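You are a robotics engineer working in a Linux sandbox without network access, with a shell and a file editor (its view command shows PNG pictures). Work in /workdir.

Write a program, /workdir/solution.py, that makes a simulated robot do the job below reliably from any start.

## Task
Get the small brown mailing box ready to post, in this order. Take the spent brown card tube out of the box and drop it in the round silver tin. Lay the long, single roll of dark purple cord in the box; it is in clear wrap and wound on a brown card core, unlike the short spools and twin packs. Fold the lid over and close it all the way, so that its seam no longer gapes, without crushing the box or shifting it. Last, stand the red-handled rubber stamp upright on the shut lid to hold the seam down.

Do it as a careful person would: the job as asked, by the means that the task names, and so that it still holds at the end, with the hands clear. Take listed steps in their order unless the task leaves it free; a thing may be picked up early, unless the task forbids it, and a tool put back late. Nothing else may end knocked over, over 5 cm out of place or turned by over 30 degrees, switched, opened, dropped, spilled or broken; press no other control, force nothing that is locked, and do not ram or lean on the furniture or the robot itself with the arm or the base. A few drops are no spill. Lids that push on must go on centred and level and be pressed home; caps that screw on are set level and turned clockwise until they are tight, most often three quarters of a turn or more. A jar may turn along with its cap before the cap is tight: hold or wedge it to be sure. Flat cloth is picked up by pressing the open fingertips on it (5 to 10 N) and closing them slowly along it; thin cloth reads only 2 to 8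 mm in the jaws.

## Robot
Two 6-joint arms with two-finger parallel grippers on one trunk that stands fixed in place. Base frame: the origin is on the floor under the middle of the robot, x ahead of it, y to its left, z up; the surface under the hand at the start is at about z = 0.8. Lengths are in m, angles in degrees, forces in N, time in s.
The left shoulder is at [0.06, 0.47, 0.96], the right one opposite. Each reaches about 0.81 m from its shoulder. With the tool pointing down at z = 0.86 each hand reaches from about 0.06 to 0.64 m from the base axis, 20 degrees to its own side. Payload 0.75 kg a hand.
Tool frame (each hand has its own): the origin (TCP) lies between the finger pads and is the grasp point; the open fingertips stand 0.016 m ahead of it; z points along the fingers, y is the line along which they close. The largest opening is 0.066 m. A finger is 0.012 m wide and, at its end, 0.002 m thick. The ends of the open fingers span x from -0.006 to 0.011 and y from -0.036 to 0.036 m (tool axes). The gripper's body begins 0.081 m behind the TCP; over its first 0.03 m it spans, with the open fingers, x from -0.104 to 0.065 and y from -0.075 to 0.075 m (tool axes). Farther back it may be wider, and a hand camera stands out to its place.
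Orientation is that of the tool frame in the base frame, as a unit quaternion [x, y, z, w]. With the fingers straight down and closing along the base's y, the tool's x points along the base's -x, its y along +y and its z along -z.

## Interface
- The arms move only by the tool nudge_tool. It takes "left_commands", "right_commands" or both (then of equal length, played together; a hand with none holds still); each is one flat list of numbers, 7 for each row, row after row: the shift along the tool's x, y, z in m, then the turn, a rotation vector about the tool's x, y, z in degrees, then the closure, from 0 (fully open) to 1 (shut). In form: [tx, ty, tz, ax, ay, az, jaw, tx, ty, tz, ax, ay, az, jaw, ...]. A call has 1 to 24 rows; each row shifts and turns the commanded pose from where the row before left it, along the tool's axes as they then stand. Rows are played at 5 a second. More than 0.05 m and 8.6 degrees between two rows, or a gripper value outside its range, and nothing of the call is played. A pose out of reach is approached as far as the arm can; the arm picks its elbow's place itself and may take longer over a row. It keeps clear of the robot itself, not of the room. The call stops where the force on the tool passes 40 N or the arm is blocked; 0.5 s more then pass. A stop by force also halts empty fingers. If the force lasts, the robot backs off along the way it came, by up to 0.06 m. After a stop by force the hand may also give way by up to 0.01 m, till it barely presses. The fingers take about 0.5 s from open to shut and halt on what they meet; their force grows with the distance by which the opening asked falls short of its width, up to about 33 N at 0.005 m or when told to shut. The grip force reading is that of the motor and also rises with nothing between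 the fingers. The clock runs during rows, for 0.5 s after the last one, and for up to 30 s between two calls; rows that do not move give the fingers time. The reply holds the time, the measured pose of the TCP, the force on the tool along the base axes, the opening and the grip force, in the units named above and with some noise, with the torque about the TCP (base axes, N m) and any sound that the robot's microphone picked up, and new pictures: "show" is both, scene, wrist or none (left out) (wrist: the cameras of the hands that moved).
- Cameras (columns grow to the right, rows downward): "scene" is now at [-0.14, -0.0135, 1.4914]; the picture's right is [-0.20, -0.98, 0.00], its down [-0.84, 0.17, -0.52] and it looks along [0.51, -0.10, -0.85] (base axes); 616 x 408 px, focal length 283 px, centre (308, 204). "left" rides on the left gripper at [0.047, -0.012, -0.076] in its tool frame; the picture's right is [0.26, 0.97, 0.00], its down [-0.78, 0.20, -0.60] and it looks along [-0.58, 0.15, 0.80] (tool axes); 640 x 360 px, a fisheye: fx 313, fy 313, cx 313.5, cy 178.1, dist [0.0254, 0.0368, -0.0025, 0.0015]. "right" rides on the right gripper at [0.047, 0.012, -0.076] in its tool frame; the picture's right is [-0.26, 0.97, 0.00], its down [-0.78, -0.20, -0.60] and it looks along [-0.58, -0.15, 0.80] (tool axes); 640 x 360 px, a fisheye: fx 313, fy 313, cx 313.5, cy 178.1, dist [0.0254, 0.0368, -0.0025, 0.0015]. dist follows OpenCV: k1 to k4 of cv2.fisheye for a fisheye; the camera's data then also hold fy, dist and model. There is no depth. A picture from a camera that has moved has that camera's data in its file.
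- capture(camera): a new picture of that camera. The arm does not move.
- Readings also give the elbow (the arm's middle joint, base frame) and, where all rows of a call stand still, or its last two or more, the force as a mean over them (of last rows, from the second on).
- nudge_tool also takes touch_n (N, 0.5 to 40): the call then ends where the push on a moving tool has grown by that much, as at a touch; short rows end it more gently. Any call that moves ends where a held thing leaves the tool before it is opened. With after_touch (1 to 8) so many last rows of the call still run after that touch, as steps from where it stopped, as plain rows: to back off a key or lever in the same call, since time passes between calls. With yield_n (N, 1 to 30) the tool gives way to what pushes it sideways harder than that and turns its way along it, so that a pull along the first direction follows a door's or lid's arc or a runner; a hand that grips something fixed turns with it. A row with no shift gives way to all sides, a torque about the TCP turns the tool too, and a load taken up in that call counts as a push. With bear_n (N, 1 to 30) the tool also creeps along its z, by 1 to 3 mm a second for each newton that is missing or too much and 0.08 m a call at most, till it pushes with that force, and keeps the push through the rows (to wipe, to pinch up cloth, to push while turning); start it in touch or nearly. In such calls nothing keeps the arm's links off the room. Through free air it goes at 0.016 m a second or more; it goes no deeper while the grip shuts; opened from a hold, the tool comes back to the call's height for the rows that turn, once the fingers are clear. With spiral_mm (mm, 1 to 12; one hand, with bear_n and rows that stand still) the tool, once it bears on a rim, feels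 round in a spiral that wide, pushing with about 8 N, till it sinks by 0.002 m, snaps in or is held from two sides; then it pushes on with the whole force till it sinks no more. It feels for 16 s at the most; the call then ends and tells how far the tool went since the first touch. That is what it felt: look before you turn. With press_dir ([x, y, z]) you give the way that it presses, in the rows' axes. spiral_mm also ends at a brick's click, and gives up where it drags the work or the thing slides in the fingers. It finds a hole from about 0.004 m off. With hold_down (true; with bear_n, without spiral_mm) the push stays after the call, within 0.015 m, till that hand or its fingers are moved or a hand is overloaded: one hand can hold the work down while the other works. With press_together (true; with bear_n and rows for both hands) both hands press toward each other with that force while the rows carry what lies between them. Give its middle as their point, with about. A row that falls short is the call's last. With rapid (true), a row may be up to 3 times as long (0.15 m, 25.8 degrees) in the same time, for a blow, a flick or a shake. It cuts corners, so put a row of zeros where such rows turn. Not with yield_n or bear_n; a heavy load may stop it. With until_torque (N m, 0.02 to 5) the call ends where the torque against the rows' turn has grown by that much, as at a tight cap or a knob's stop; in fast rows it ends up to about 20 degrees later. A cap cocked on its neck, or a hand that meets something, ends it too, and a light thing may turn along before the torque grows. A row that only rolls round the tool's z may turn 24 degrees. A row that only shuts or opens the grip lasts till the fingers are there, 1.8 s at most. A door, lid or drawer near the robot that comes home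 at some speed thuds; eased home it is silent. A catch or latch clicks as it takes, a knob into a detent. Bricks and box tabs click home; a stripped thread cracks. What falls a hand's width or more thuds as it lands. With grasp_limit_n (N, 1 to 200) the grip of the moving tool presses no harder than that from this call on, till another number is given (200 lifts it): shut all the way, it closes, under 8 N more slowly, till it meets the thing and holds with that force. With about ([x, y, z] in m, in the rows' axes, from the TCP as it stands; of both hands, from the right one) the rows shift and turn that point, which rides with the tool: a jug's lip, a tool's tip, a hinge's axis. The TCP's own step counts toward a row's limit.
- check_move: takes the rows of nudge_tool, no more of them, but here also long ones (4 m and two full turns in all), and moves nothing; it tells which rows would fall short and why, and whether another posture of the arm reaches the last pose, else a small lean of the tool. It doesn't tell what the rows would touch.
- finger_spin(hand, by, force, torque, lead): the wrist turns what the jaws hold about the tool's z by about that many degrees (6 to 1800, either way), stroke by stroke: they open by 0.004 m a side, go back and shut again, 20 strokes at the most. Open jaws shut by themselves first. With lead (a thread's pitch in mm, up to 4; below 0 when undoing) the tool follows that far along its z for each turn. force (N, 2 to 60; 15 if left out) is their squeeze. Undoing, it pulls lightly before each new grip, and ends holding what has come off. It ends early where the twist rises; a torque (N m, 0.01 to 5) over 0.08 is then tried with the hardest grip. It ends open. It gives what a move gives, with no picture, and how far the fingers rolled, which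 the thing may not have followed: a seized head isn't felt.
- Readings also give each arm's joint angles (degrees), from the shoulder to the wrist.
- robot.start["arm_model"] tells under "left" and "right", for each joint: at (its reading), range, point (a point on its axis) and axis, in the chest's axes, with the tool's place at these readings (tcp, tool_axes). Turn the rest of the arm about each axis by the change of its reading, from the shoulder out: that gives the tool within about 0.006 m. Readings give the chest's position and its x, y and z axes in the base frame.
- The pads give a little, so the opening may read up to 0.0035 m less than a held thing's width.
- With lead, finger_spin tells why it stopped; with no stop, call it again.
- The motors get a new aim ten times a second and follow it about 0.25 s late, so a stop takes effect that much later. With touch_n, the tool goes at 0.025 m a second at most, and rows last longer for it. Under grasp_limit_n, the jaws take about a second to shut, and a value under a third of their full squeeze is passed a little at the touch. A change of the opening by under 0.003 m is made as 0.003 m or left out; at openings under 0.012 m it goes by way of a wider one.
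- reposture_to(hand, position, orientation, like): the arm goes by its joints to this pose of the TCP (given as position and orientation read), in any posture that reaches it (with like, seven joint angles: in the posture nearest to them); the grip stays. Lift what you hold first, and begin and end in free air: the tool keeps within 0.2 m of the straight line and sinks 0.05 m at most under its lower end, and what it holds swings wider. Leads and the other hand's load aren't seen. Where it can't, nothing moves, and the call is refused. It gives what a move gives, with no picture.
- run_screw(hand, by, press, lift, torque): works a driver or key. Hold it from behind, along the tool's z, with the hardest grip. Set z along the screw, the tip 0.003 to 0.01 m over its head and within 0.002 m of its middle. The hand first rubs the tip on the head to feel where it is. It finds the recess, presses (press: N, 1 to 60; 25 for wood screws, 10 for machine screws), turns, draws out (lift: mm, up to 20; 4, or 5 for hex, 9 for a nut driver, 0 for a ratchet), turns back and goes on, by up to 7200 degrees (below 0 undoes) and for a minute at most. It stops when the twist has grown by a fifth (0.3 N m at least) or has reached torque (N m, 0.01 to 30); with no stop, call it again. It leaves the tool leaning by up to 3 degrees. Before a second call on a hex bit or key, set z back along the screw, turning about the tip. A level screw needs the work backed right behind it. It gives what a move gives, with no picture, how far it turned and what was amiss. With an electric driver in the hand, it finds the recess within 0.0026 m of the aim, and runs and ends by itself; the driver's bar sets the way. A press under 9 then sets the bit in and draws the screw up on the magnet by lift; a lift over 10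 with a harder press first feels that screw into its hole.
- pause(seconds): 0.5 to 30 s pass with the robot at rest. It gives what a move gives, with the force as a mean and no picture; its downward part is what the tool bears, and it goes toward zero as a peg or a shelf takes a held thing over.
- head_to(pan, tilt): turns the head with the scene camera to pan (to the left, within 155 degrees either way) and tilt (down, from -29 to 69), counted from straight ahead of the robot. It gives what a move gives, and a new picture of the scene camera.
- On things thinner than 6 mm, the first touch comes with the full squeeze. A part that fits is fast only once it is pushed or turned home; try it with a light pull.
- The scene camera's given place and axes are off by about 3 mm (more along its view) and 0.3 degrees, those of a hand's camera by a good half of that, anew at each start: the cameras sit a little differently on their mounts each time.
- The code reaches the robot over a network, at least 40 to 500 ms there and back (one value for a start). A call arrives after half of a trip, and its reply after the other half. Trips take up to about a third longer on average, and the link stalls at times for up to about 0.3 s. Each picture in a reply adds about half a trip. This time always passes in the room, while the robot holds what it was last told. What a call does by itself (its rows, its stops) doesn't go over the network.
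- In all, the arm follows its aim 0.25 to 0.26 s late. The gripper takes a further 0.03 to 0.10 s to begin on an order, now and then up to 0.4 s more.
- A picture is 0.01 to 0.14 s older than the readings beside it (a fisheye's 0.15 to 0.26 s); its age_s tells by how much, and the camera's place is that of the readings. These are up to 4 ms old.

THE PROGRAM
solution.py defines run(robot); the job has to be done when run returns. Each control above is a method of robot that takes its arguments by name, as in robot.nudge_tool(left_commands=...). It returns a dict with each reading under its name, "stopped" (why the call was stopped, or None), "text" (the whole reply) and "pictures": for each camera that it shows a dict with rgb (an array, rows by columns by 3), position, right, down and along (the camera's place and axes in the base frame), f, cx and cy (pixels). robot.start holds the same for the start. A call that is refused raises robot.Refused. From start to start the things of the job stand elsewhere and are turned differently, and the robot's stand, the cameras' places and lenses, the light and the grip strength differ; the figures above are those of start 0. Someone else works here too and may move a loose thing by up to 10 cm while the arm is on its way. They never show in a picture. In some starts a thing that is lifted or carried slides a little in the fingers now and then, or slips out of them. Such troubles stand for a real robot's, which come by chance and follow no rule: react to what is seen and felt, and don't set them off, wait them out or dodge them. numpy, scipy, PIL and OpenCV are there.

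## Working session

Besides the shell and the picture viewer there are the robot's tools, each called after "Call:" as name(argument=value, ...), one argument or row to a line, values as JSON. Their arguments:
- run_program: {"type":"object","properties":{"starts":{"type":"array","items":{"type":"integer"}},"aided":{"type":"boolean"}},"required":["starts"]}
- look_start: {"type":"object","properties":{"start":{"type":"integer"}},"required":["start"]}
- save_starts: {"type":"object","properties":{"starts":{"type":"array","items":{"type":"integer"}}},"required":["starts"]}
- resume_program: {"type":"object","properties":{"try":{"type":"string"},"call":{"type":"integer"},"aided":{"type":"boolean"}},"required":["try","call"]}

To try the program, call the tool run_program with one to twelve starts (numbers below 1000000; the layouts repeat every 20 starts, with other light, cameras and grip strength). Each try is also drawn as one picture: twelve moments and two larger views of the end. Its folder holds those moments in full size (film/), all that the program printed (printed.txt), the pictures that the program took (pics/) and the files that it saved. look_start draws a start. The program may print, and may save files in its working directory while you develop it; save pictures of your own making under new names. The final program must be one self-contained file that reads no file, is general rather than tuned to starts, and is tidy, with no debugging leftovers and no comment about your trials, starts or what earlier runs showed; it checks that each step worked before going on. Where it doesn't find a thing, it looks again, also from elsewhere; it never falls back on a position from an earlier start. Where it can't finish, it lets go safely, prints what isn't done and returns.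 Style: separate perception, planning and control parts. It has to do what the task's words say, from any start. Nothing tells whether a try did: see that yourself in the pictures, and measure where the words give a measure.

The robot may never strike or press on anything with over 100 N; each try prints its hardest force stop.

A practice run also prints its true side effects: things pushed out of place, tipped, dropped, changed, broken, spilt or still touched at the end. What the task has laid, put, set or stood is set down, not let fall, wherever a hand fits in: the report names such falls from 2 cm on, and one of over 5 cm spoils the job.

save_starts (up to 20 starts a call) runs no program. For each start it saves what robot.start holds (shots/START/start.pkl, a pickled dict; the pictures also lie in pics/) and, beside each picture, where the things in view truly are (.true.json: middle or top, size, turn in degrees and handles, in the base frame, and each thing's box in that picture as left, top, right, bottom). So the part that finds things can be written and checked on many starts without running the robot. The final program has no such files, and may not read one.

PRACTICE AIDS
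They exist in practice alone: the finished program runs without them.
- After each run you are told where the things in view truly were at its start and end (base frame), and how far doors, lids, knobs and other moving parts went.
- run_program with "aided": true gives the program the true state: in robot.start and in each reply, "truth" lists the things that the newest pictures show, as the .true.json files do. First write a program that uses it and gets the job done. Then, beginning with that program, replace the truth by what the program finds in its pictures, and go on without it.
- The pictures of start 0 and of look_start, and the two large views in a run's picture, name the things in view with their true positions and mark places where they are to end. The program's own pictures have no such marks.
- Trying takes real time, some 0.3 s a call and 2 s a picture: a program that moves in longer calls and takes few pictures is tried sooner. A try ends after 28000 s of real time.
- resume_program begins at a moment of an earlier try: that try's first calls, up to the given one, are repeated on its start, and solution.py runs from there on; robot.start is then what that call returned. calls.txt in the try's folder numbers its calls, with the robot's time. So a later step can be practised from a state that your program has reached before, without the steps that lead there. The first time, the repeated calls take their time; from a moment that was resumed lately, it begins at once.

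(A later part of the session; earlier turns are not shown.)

```bash
cd /workdir; cat src/00_head.py src/10_things.py src/20_see.py
```

```text
"""Pack a mailing box: card tube into the tin, cord roll into the box, lid shut, stamp on top.

Perception fits the outlines of the things' shapes to the pictures, which also gives the error
of each hand's pose readings. Planning picks poses and routes that are in reach and clear of the
things. Control plays them on the soft arms. The job ties these together and checks every step.
Lengths are in metres and angles in degrees; a pose is a pair (position, rotation matrix).
"""
import copy
import functools
import itertools
from collections import namedtuple

import cv2
import numpy as np
from scipy.optimize import least_squares
from scipy.spatial.transform import Rotation

# ======================================================================== geometry

TABLE = 0.8
WORK_AREA = np.array([[0.17, -0.55], [0.58, 0.55]])
STOCK_LINE = 0.515    # beyond this x, the bench is heaped with other spools and packs
UP = np.array([0.0, 0.0, 1.0])


def rotation(vector):
    return cv2.Rodrigues(np.radians(vector, dtype=float))[0]


def turn(axes, angles):
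    """Turns about the named axes, each as the turns before it have left it."""
    return functools.reduce(np.matmul, [rotation([angle * (axis == name) for name in "XYZ"])
                                        for axis, angle in zip(axes, angles)])


def rotation_vector(matrix):
    return Rotation.from_matrix(matrix).as_rotvec(degrees=True)


def unit(vectors):
    return vectors / (np.linalg.norm(vectors, axis=-1, keepdims=True) + 1e-12)


def bearing(vector):
    return np.degrees(np.arctan2(vector[1], vector[0]))


def swing(start, end):
    """The least rotation that takes one direction to another, or an array of such."""
    angle = np.arccos((start * end).sum(-1, keepdims=True).clip(-1, 1))
    return Rotation.from_rotvec(unit(np.cross(start, end)) * angle).as_matrix()


def degrees_between(axes, other):
    return np.linalg.norm(rotation_vector(axes.T @ other))


def attitude(yaw, lean=0.0, side=0.0):
    """Tool axes with the fingers down, then tipped ahead by lean and to the left by side."""
    return turn("ZYX", [yaw, -lean, side]) @ np.diag([-1.0, 1.0, -1.0])


def moved(pose, shift):
    return pose[0] + shift, pose[1]


def placed(pose, points):
    return pose[0] + np.asarray(points) @ pose[1].T


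def inverse(pose):
    return -pose[0] @ pose[1], pose[1].T


def chained(outer, inner):
    """The pose of what has the inner pose in the frame of the outer one."""
    return placed(outer, inner[0]), outer[1] @ inner[1]


def between(start, end, step, degrees):
    """Poses on the straight way to end, at most step and degrees apart; start is left out."""
    shift, twist = end[0] - start[0], rotation_vector(start[1].T @ end[1])
    count = int(max(1, np.ceil(np.linalg.norm(shift) / step), np.ceil(np.linalg.norm(twist) / degrees)))
    return [(start[0] + shift * k / count, start[1] @ rotation(twist * k / count)) for k in range(1, count + 1)]


def thinned(poses, step, degrees):
    """As few of the closely spaced poses as keeps them at most step and degrees apart; the first is left out."""
    kept = poses[:1]
    for pose, following in zip(poses[1:], poses[2:]):
        if len(between(kept[-1], following, step, degrees)) > 1:
            kept.append(pose)
    return kept[1:] + poses[-1:]


def cuboid(xs, ys, zs):
    return np.array(list(itertools.product(xs, ys, zs)), float)


def edge_points(corners, count):
    """Points on the lines between all pairs of corners."""
    return np.concatenate([np.linspace(a, b, count) for a, b in itertools.combinations(corners, 2)])


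def grid(reach, step):
    """Offsets on a square grid, up to reach from its middle."""
    line = np.arange(-(reach // step), reach // step + 1) * step
    points = np.stack(np.meshgrid(line, line), -1).reshape(-1, 2)
    return points[np.linalg.norm(points, axis=1) <= reach + step / 2]


def lathe(profile, count=32):
    """Points of a body of revolution about z, from (radius, height) pairs."""
    angles = np.linspace(0, 2 * np.pi, count, endpoint=False)
    return np.array([[r * np.cos(a), r * np.sin(a), z] for r, z in profile for a in angles])


# ======================================================================== the things

# A tone is a weighted sum of the logarithms of red, green and blue. It is higher inside a part
# than around it, by about 1 across a clear edge, whatever the exposure and the colour cast.
KRAFT = np.array([0.9, 0.0, -1.0]) / 0.3
DEEP_BROWN = np.array([0.75, 0.0, -1.0]) / 0.3
RED = np.array([1.0, -1.0, 0.0]) / 0.7
DARK = np.array([-1.0, -1.0, -1.0]) / 2.0
DARK_PURPLE = np.array([-0.72, -0.72, 0.65]) / 0.45
BLUE = np.array([0.0, -1.0, 1.0]) / 0.33
MAGENTA = np.array([1.0, -2.0, 1.0]) / 0.33
STEEL = np.array([-1.0, 0.0, 0.85]) / 0.25
SHADE = np.array([-1.0, -1.0, -1.0]) / 0.7

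# A convex part: its corner points, its tone, and the thing's other parts that hide its outline.
# A flat one shows only from the side that it faces.
Part = namedtuple("Part", "points tone hidden_by faces", defaults=((), None))
# A cuboid between two opposite corners, which are given in the frame of its pose.
Block = namedtuple("Block", "pose low high")


def block_corners(block):
    return placed(block.pose, cuboid(*zip(block.low, block.high)))


def ledge(front, right, low, high):
    """A block on the bench that reaches from that x and y on, between two heights over its top."""
    return Block((TABLE * UP, np.eye(3)), (front, right, low), (1, 1, high))


def lying(height, yaws, spin=0.0, dip=0.0):
    """Stances with the thing's z level or dipping, one for each yaw."""
    return [(height, turn("ZYZ", [yaw, 90 + dip, spin])) for yaw in yaws]


class Thing:
    """A known shape. Its state is its position and a rotation vector that is added to its axes;
    spread tells how far off each of these numbers may be."""

    NAME, PARTS = "", ()
    STANCES = ()          # the ways in which it can rest: the height of its origin, and its axes
    PERCHES = ()          # and those in which it needs a wall to rest on or against
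    SPREAD = (0.01, 0.01, 0.0005, 0.5, 0.5, 15)     # of its state, once it is roughly found
    STEP = 0.004          # the spacing of the places at which it is looked for
    HUES = ()             # tones that its first part must show against what lies around it
    GRAIN = 0.0           # finer detail than this only disturbs the fit of its outline

    def __init__(self, position=np.zeros(3), axes=np.eye(3)):
        self.state, self.axes = np.r_[position, 0.0, 0.0, 0.0], axes
        self.spread = np.zeros(6)

    def at(self, position, axes):
        """A copy in another pose."""
        other = copy.deepcopy(self)
        other.state[:6], other.axes = np.r_[position, 0.0, 0.0, 0.0], axes
        return other

    def pose(self, state=None):
        state = self.state if state is None else state
        return state[:3].copy(), rotation(state[3:6]) @ self.axes

    def corners(self, state=None):
        pose = self.pose(state)
        return [placed(pose, part.points) for part in self.PARTS]

    def middle(self):
        corners = np.concatenate(self.corners())
        return (corners.min(0) + corners.max(0)) / 2

    def blocks(self):
        """Blocks that hold all of the thing's matter."""
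        return [Block(self.pose(), part.points.min(0), part.points.max(0)) for part in self.PARTS
                if part.faces is None]


class Box(Thing):
    """Its x runs from the hinge to the seam; the lid's angle is a seventh number of its state."""

    NAME, STEP, SPREAD = "mailing box", 0.008, Thing.SPREAD + (10,)
    DEPTH, WIDTH, HEIGHT, FLOOR, WALL = 0.104, 0.14, 0.042, 0.004, 0.003
    HINGE = np.array([-DEPTH / 2, 0.0, HEIGHT + 0.001])
    PARTS = (Part(cuboid((-DEPTH / 2, DEPTH / 2), (-WIDTH / 2, WIDTH / 2), (0, HEIGHT)), KRAFT, (1, 2)),
             Part(cuboid((0, 0.1075), (-WIDTH / 2, WIDTH / 2), (-0.001, 0.001)), KRAFT, (0, 2)),
             Part(cuboid((0.1055, 0.1075), (-0.059, 0.059), (-0.02, 0)), KRAFT, (0, 1)))
    STANCES = [(0.0, turn("Z", [yaw])) for yaw in range(-84, 85, 12)]

    def __init__(self, position=np.zeros(3), axes=np.eye(3), angle=110.0):
        super().__init__(position, axes)
        self.state, self.spread = np.r_[self.state, angle], np.zeros(7)

    @property
    def angle(self):
        return self.state[6]

    def opened(self, angle):
        return Box(*self.pose(), angle)

    def lid(self, state=None):
        """The lid's frame: at the hinge, x along the lid and z out of its top."""
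        state = self.state if state is None else state
        return chained(self.pose(state), (self.HINGE, rotation([0, -state[6], 0])))

    def corners(self, state=None):
        frames = self.pose(state), self.lid(state), self.lid(state)
        return [placed(frame, part.points) for frame, part in zip(frames, self.PARTS)]

    def middle(self):
        return placed(self.pose(), UP * self.HEIGHT / 2)

    def inset(self, points):
        """How far inside the walls the points lie, seen from above."""
        local = abs(placed(inverse(self.pose()), points))
        return np.minimum(self.DEPTH / 2 - local[..., 0], self.WIDTH / 2 - local[..., 1]) - self.WALL

    def blocks(self):
        x, y, z, wall = self.DEPTH / 2, self.WIDTH / 2, self.HEIGHT, self.WALL
        walls = [((-x, -y, 0), (wall - x, y, z)), ((x - wall, -y, 0), (x, y, z)),
                 ((-x, -y, 0), (x, wall - y, z)), ((-x, y - wall, 0), (x, y, z))]
        return ([Block(self.pose(), *ends) for ends in walls]
                + [Block(self.lid(), part.points.min(0), part.points.max(0)) for part in self.PARTS[1:]])


class Tin(Thing):
    NAME, RADIUS, HEIGHT, FLOOR = "tin", 0.036, 0.05, 0.004
    PARTS = (Part(lathe([(RADIUS - 0.001, HEIGHT)]), STEEL),
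             Part(lathe([(RADIUS, 0), (RADIUS, HEIGHT)]), SHADE))
    STANCES, SPREAD = [(0.0, np.eye(3))], (0.01, 0.01, 0.0005, 0, 0, 0)

    def inset(self, points):
        return self.RADIUS - 0.002 - np.linalg.norm(points[..., :2] - self.state[:2], axis=-1)

    def blocks(self):
        return [Block((self.state[:3], turn("Z", [angle])), (self.RADIUS - 0.002, -0.01, 0),
                      (self.RADIUS, 0.01, self.HEIGHT)) for angle in range(0, 360, 30)]


class Portable(Thing):
    """A thing that is round about its z where the fingers take it."""

    SPINE, BALL = (), 0.0115          # the middles and the radius of balls that fill it
    SOLID = slice(None)   # those of the balls that no wall can be in
    OPENINGS = (0.0, 0.0)   # of the fingers as they come to it: in the open, and by a wall
    SQUEEZE = 0.0         # in newtons
    WIDTH = 0.0           # what the opening reads with it in the fingers
    WIDTHS = (0.0, 0.0)   # and the least and the most that it may read
    SLACK = 0.012         # how much the fingers open to let go of it
    SKEW = 4.0            # how far the fingers may have to turn it as they close
    GRIPS = cuboid([0], [0], (0, 0.006, 0.011))     # how far along, beside and short of its handle they may close
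    LEAN = -10            # of the hand that looks for it on the bench
    PITCHES = (0, -15, 15, -35, 35)   # turns in the fingers that are tried when it is looked at there
    flat = True           # False while it may lie on edge

    def handle(self):
        """Where to take it, in its own frame."""
        return np.zeros(3)

    def centre(self):
        """The point that then comes to lie midway between the fingers."""
        return self.handle()

    def insecurity(self, tools):
        """What it costs that it may turn in fingers that come to it with each of these axes."""
        return 0.0

    def balls(self):
        return placed(self.pose(), self.SPINE)

    def stops(self):
        """Stances in which it may be put down on the way: its first one, and its present one turned round."""
        position, axes = self.pose()
        height = position[2] - np.concatenate(self.corners())[:, 2].min()
        return self.STANCES[:1] + [(height, turn("Z", [yaw]) @ axes) for yaw in (0, 70, -70) if abs(axes[2, 2]) < 0.5]


class Tube(Portable):
    NAME, RADIUS, LENGTH = "card tube", 0.0115, 0.042
    PARTS = (Part(lathe([(RADIUS, -LENGTH / 2), (RADIUS, LENGTH / 2)]), DEEP_BROWN),
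             Part(lathe([(RADIUS - 0.002, LENGTH / 2)]), SHADE, faces=UP),
             Part(lathe([(RADIUS - 0.002, -LENGTH / 2)]), SHADE, faces=-UP))
    STANCES = [(LENGTH / 2, np.eye(3))] + lying(RADIUS, range(0, 180, 20))
    PERCHES = lying(0.021, range(0, 360, 24), dip=35) + lying(0.0238, range(0, 360, 30), dip=60)
    SPINE = np.outer([-0.0095, 0, 0.0095], UP)
    OPENINGS, SQUEEZE, WIDTH, WIDTHS = (0.048, 0.038), 6.0, 0.023, (0.012, 0.03)

    @property
    def SKEW(self):
        return 4.0 + 21.0 * abs(self.pose()[1][2, 2])

    def handle(self):
        return UP * 0.012 * self.pose()[1][2, 2]


class Roll(Portable):
    """Its wrap is longer at one end, and has a stiff fin that would keep the lid open if it stood up.

    It is known to lie flat if its label shows on top. Its x is then up, its y points to the fin,
    and its z to the label's end, where the wrap is shorter.
    """

    NAME, RADIUS, LENGTH, GRAIN = "roll of cord", 0.0152, 0.086, 0.0014
    PARTS = (Part(lathe([(0.011, -LENGTH / 2), (RADIUS, -0.037), (RADIUS, 0.037), (0.011, LENGTH / 2)]),
                  DARK_PURPLE),)
    HUES = (BLUE, MAGENTA)
    STANCES = lying(RADIUS, range(0, 180, 12))
    PERCHES = (lying(0.021, range(0, 180, 12)) + lying(RADIUS + Box.HEIGHT - Box.FLOOR / 2, range(0, 180, 12))
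               + lying(0.033, range(0, 360, 12), dip=-23) + lying(0.04, range(0, 360, 12), dip=-35)
               + lying(0.043, range(0, 360, 12), dip=-46))
    SPINE, SOLID = np.outer(np.linspace(-0.038, 0.038, 17), UP), slice(2, -2)
    WRAP = np.array([0.018, 0.018, 0.054])
    OPENINGS, SQUEEZE, WIDTH, WIDTHS, SLACK = (0.066, 0.054), 28.0, 0.043, (0.02, 0.052), 0.007
    GRIPS = cuboid((0, -0.018, 0.018, -0.03, 0.03), (0, -0.007, 0.007, -0.013, 0.013), (0.005, 0.009))
    PITCHES = ()          # from so close, the glare on the wrap hides its ends
    FIN, TAIL = np.array([0, 0.013, 0]), np.array([0, 0, -0.011])     # how far the wrap reaches and is shifted
    ON_EDGE = 0.034       # if the fingers close further on it, the fin isn't between them
    LABEL = cuboid([RADIUS], np.arange(-0.003, 0.007, 0.001), np.arange(0.014, 0.029, 0.001))
    LABEL_RIM = cuboid([0.012], [-0.0094], np.arange(0.014, 0.029, 0.001))     # shows cord if the fin droops
    flat, drooping = False, False

    def handle(self):
        return self.flat * self.FIN / 6      # one finger is to meet the fin first, and to raise it off the bench

    def centre(self):
        return self.flat * self.FIN / 2

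    def insecurity(self, tools):
        """A drooping fin slides off its finger unless the fingers close along its slope."""
        return self.drooping * 24 * abs(tools[:, :, 2] @ self.pose()[1][:, 1] + np.sin(np.radians(8)))

    def blocks(self):
< truncated lines 347-388 >
...where it is: borne on both sides of its middle, and in no wall."""
        if not isinstance(thing, Portable):
            return True
        balls, axis = thing.balls(), thing.pose()[1][:, 2]
        gaps, further = (self.wall_gaps(balls + step * axis) - thing.BALL for step in (0, 0.002))
        propped = (gaps < 0.01) & (abs(further - gaps) > 0.0005)      # a wall that runs alongside bears nothing
        borne = propped | (balls[:, 2] - self.floor(balls, type(thing)) - thing.BALL < 0.01)
        reach = (balls - balls.mean(0))[borne, :2] @ axis[:2]
        return gaps[thing.SOLID].min() > -0.003 and (reach < 0.003).any() and (reach > -0.003).any()

    def opening(self, thing):
        """How wide the fingers are to be open as they come to the thing."""
        return thing.OPENINGS[int(self.wall_gaps(placed(thing.pose(), thing.handle())) < 0.055)]

    def wall_gaps(self, points):
        """How far the points are from the walls of the box and the tin."""
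        gaps = np.full(np.shape(points)[:-1], np.inf)
        for container in self.others(Tube, Roll, Stamp):
            aside, above = abs(container.inset(points) + 0.0015) - 0.0015, points[..., 2] - TABLE - container.HEIGHT
            gaps = np.minimum(gaps, np.hypot(aside.clip(0), above.clip(0)))
        return gaps

    def floor(self, points, kind):
        """The height at which a thing of that kind would come to rest under each point."""
        heights = np.full(np.shape(points)[:-1], TABLE)
        if issubclass(kind, Portable):
            if Box in self:
                top = Box.FLOOR if self[Box].angle > 30 else Box.HEIGHT + 0.002
                heights = np.where(self[Box].inset(points) > 0, TABLE + top, heights)
            if Tin in self:
                heights = np.where(self[Tin].inset(points) > 0, TABLE + Tin.FLOOR, heights)
        return heights


# ======================================================================== perception

BLADE = np.array([[x, y, z] for x, thick, z in ((-0.002, 0.002, 0.017), (0.007, 0.002, 0.017),
                                                (-0.012, 0.022, -0.06), (0.023, 0.022, -0.04)) for y in (0, thick)])
ROOT = cuboid((-0.006, 0.028), (0, 0.023), (-0.08, -0.046))


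def finger_points(width):
    """Points all over each convex piece of the two fingers, in the tool frame."""
    return [(edge_points(corners, 5) + [0, width / 2, 0]) * [1, sign, 1]
            for corners in (BLADE, ROOT) for sign in (1, -1)]


def screened(eye, points, blocks):
    """Whether one of the blocks stands between the eye and each point."""
    hidden = np.zeros(len(points), bool)
    for pose, low, high in blocks:
        start, rays = placed(inverse(pose), eye), (points - eye) @ pose[1] + 1e-12
        near, far = (low - start) / rays, (high - start) / rays
        enter, leave = np.minimum(near, far).max(1), np.maximum(near, far).min(1)
        hidden |= (0 < enter) & (enter < leave) & (enter < 0.98)
    return hidden


class View:
    """A picture, its camera, and the blocks that hide things in it.

    error (a rotation vector and a shift) has to be added to the camera's given pose; spread
    tells how far off each of its numbers may be.
    """

    def __init__(self, picture):
        self.colour = cv2.GaussianBlur(picture["rgb"].astype(np.float32), (0, 0), 0.7)
        self.logs = np.log(self.colour + 8)
        self.axes = Rotation.from_matrix(np.array([picture[k] for k in ("right", "down", "along")]).T).as_matrix()
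        self.position = np.array(picture["position"], float)
        self.focal, self.centre = picture["f"], np.array([picture["cx"], picture["cy"]]) - 0.5
        self.fisheye = picture.get("dist")
        self.error, self.spread, self.screens = np.zeros(6), np.zeros(6), []
        self.open = np.zeros(self.logs.shape[:2], np.uint8)
        self.open[3:-3, 3:-3] = 1

    def camera(self, error=None):
        error = self.error if error is None else error
        return self.position + error[3:], rotation(error[:3]) @ self.axes

    def doubts(self, error):
        """What speaks against an error beyond its spread, as residuals."""
        return []

    def project(self, points, error=None):
        position, axes = self.camera(error)
        local = (points - position) @ axes
        if self.fisheye is None:
            return self.centre + self.focal * local[..., :2] / np.maximum(local[..., 2:], 1e-3)
        radius = np.linalg.norm(local[..., :2], axis=-1, keepdims=True) + 1e-12
        angle = np.arctan2(radius, local[..., 2:])
        bend = 1 + sum(k * np.minimum(angle, 1.5) ** (2 * i + 2) for i, k in enumerate(self.fisheye))
        return self.centre + self.focal * angle * bend * local[..., :2] / radius

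    def suited_to(self, thing, others=()):
        """A copy that is no finer than the thing's grain, and in which the others hide what is behind them."""
        view = copy.copy(self)
        view.screens = [block for other in others for block in other.blocks()]
        scale = np.linalg.norm(thing.middle() - self.camera()[0]) / max(self.focal * thing.GRAIN, 1e-9)
        if scale < 1:
            colour, unhidden = (cv2.resize(image.astype(np.float32), None, None, scale, scale, cv2.INTER_AREA)
                                for image in (self.colour, self.open))
            view.colour, view.open = cv2.GaussianBlur(colour, (0, 0), 0.7), np.uint8(unhidden > 0.99)
            view.logs = np.log(view.colour + 8)
            view.focal, view.centre = self.focal * scale, (self.centre + 0.5) * scale - 0.5
        return view

    def pixels_per_metre(self, point):
        return self.focal / np.linalg.norm(point - self.camera()[0])

    def hull(self, points):
        return cv2.convexHull(np.round(self.project(points)).clip(-5000, 5000).astype(np.int32))

    def hide(self, points, margin):
        """Leave out the part of the picture that a convex body covers."""
        cv2.fillConvexPoly(self.open, self.hull(points), 0)
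        cv2.polylines(self.open, [self.hull(points)], True, 0, 2 * margin)

    @staticmethod
    def sample(image, pixels):
        """The image's values at an array of pixel places."""
        count = pixels.size // 2
        rows = np.resize(pixels.astype(np.float32), (count // 256 + 1, 256, 2))
        values = cv2.remap(image, rows, None, cv2.INTER_LINEAR, borderMode=cv2.BORDER_REPLICATE)
        return values.reshape(-1, *image.shape[2:])[:count].reshape(pixels.shape[:-1] + image.shape[2:])

    def sees(self, pixels):
        return self.sample(self.open, pixels) > 0


class HandView(View):
    """A picture of a hand's camera; its error is what has to be added to the six joint readings."""

    def __init__(self, picture, kinematics, reading, offsets, width):
        super().__init__(picture)
        self.picture, self.kinematics, self.joints = picture, kinematics, kinematics.joints(reading)
        self.mount = chained(inverse(reading), (self.position, self.axes))
        self.error, self.height = offsets.copy(), reading[0][2]
        for points in finger_points(width):
            self.hide(placed(self.tool(), points), 9)

    def tool(self, error=None):
        return self.kinematics.pose(self.joints + (self.error if error is None else error))

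    def camera(self, error=None):
        return chained(self.tool(error), self.mount)

    def doubts(self, error):
        """A picture tells the hand's height poorly, while its reading is nearly right."""
        return [(self.tool(error)[0][2] - self.height) / 0.002]

    def from_tool(self):
        """The same picture, with the tool's frame in place of the base frame."""
        view = View(self.picture)
        (view.position, view.axes), view.open = self.mount, self.open
        return view


class Outline:
    """Points along a thing's outline in a view, each tied to two corners of its shape."""

    def __init__(self, view, thing, spacing=3.0):
        self.thing = thing
        eye, axes = view.camera()
        corners = thing.corners()
        ahead = unit(unit(np.concatenate(corners) - eye).mean(0))
        across = unit(np.cross(ahead, axes[:, 1]))
        frame = np.array([across, np.cross(ahead, across), ahead]).T

        def flatten(points):
            local = (points - eye) @ frame
            return (local[:, :2] / np.maximum(local[:, 2:], 1e-3) * view.focal).astype(np.float32)

        flats = [flatten(points) for points in corners]
        hulls = [cv2.convexHull(flat, returnPoints=False).ravel() for flat in flats]
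        pieces, offset = [], 0
        for index, (part, points, hull) in enumerate(zip(thing.PARTS, corners, hulls)):
            a, b = hull, np.roll(hull, -1)
            pixels = view.project(points).clip(-1000, 2000)
            ends = np.r_[0, np.cumsum(np.linalg.norm(pixels[b] - pixels[a], axis=1) + 1e-6)]
            count = int(ends[-1] / spacing) + 3
            places = (np.arange(count) + 0.5) * ends[-1] / count
            edge = np.searchsorted(ends, places) - 1
            a, b, along = a[edge], b[edge], (places - ends[edge]) / np.diff(ends)[edge]
            outward = unit(flats[index][b] - flats[index][a])[:, ::-1] * [1, -1]
            flat = flatten(points[a] + along[:, None] * (points[b] - points[a])) + 2 * outward
            shown = np.full(count, part.faces is None or thing.pose()[1] @ part.faces @ ahead < -0.25)
            for other in part.hidden_by:
                ring = flats[other][hulls[other]]
                shown &= [cv2.pointPolygonTest(ring, point, False) < 0 for point in flat.tolist()]
            pieces.append((offset + a[shown], offset + b[shown], along[shown, None], np.full(shown.sum(), index)))
            offset += len(points)
        self.first, self.second, self.share, self.parts = map(np.concatenate, zip(*pieces))
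        self.tones = np.array([part.tone for part in thing.PARTS], np.float32)[self.parts]
        points = self.points()
        self.pixels, self.clear = view.project(points), ~screened(eye, points, view.screens)
        self.normals = unit(view.project(self.points(slide=0.01)) - self.pixels)[:, ::-1] * [1, -1]

    def points(self, state=None, slide=0.0):
        corners = np.concatenate(self.thing.corners(state))
        return corners[self.first] + (self.share + slide) * (corners[self.second] - corners[self.first])

    def scores(self, view, shifts, gap):
        """The mean fall of the tone across the outline, for each shift of it in the picture."""
        pixels = self.pixels + shifts[:, None]
        inner, outer = pixels - gap * self.normals, pixels + gap * self.normals
        falls = np.einsum("snc,nc->sn", view.sample(view.logs, inner) - view.sample(view.logs, outer), self.tones)
        return (np.clip(falls, -0.3, 1) * (view.sees(inner) & view.sees(outer) & self.clear)).mean(1)

    def find_edges(self, view, reach):
        """For each point: how far out along its normal the picture has the edge, and how clearly."""
        offsets = np.arange(-reach - 3, reach + 3.01, 0.5)
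        pixels = self.pixels[:, None] + offsets[:, None] * self.normals[:, None]
        tone = np.einsum("nkc,nc->nk", view.sample(view.logs, pixels), self.tones)
        shown = view.sees(pixels) & self.clear[:, None]
        falls = ((tone[:, :-6] - tone[:, 6:]) * (shown[:, :-6] & shown[:, 6:]))[:, 3:-3]
        best = (np.sqrt(falls.clip(0)) * np.exp(-0.5 * (offsets[6:-6] / (reach + 1)) ** 2)).argmax(1)
        rows = np.arange(len(best))[:, None]
        colour = view.sample(view.colour, pixels)[rows, best[:, None] + np.arange(2, 11)]
        slopes = np.einsum("nkc,nc->nk", np.diff(colour, axis=1), colour[:, -1] - colour[:, 0]).clip(0) ** 2
        middle = (slopes * np.arange(-1.75, 2, 0.5)).sum(1) / (slopes.sum(1) + 1e-9)
        return offsets[best + 6] + middle, falls[rows[:, 0], best].clip(0, 1)


def softened(gaps, softness):
    """Residuals whose squares add up to the Cauchy loss, so that stray edges count for little."""
    return np.sign(gaps) * softness * np.sqrt(np.log1p((gaps / softness) ** 2))


class Fit:
    """Moves a thing and a view's camera, each within its spread, till outline and picture agree."""

    def __init__(self, view, thing):
        self.view, self.thing = view, thing
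        self.priors = np.r_[view.error, thing.state]

    def adjust(self, outline, targets, weights, softness):
        spreads = np.r_[self.view.spread, self.thing.spread]
        free = spreads > 0

        def unpack(numbers):
            values = self.priors.copy()
            values[free] += numbers * spreads[free]
            return values[:6], values[6:]

        def misfit(numbers):
            error, state = unpack(numbers)
            gaps = ((self.view.project(outline.points(state), error) - targets) * outline.normals).sum(1)
            return np.r_[weights * softened(gaps, softness), numbers, self.view.doubts(error)]

        now = (np.r_[self.view.error, self.thing.state] - self.priors)[free] / spreads[free]
        self.view.error, self.thing.state = unpack(least_squares(misfit, now, max_nfev=12).x)

    def slide(self, reach):
        """Slide the whole outline, by up to reach at the thing, to where the picture shows it best."""
        outline = Outline(self.view, self.thing, 5.0)
        reach *= self.view.pixels_per_metre(self.thing.middle())
        step = max(1.0, reach / 12)
        shifts = grid(reach, step)
        targets = outline.pixels + shifts[outline.scores(self.view, shifts, 1 + step).argmax()]
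        self.adjust(outline, targets, 0.3 * self.view.sees(targets), 10.0)

    def refine(self):
        """Pull the outline to the edges within an ever smaller reach; returns its support."""
        widest = np.clip(0.007 * self.view.pixels_per_metre(self.thing.middle()), 3, 10)
        for reach in np.round(np.geomspace(widest, 2, 5)):
            outline = Outline(self.view, self.thing)
            offsets, clearness = outline.find_edges(self.view, reach)
            weights = 2.5 * clearness * (clearness > 0.15) / np.sqrt(max(clearness.sum(), 20) / 20)
            self.adjust(outline, outline.pixels + offsets[:, None] * outline.normals, weights, reach / 4)
        return support(self.view, self.thing)


def exposure(view, thing):
    """The share of the outline of the thing's first part that nothing hides."""
    outline = Outline(view, thing)
    return np.mean((view.sees(outline.pixels) & outline.clear)[outline.parts == 0])


def support(view, thing):
    """The share of the visible outline that has an edge, with no part outweighing the others."""
    outline = Outline(view, thing)
    shown = view.sees(outline.pixels) & outline.clear
    slack = np.clip(0.0008 * view.pixels_per_metre(thing.middle()), 1.5, 3)
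    offsets, clearness = outline.find_edges(view, int(slack) + 1)
    counts = np.bincount(outline.parts)[outline.parts]
    weights = np.minimum(1, 0.25 * len(counts) / counts)
    met = (clearness > 0.25) & (abs(offsets) < slack) & shown
    return weights @ met / max(weights @ shown, 0.35 * weights.sum())
```

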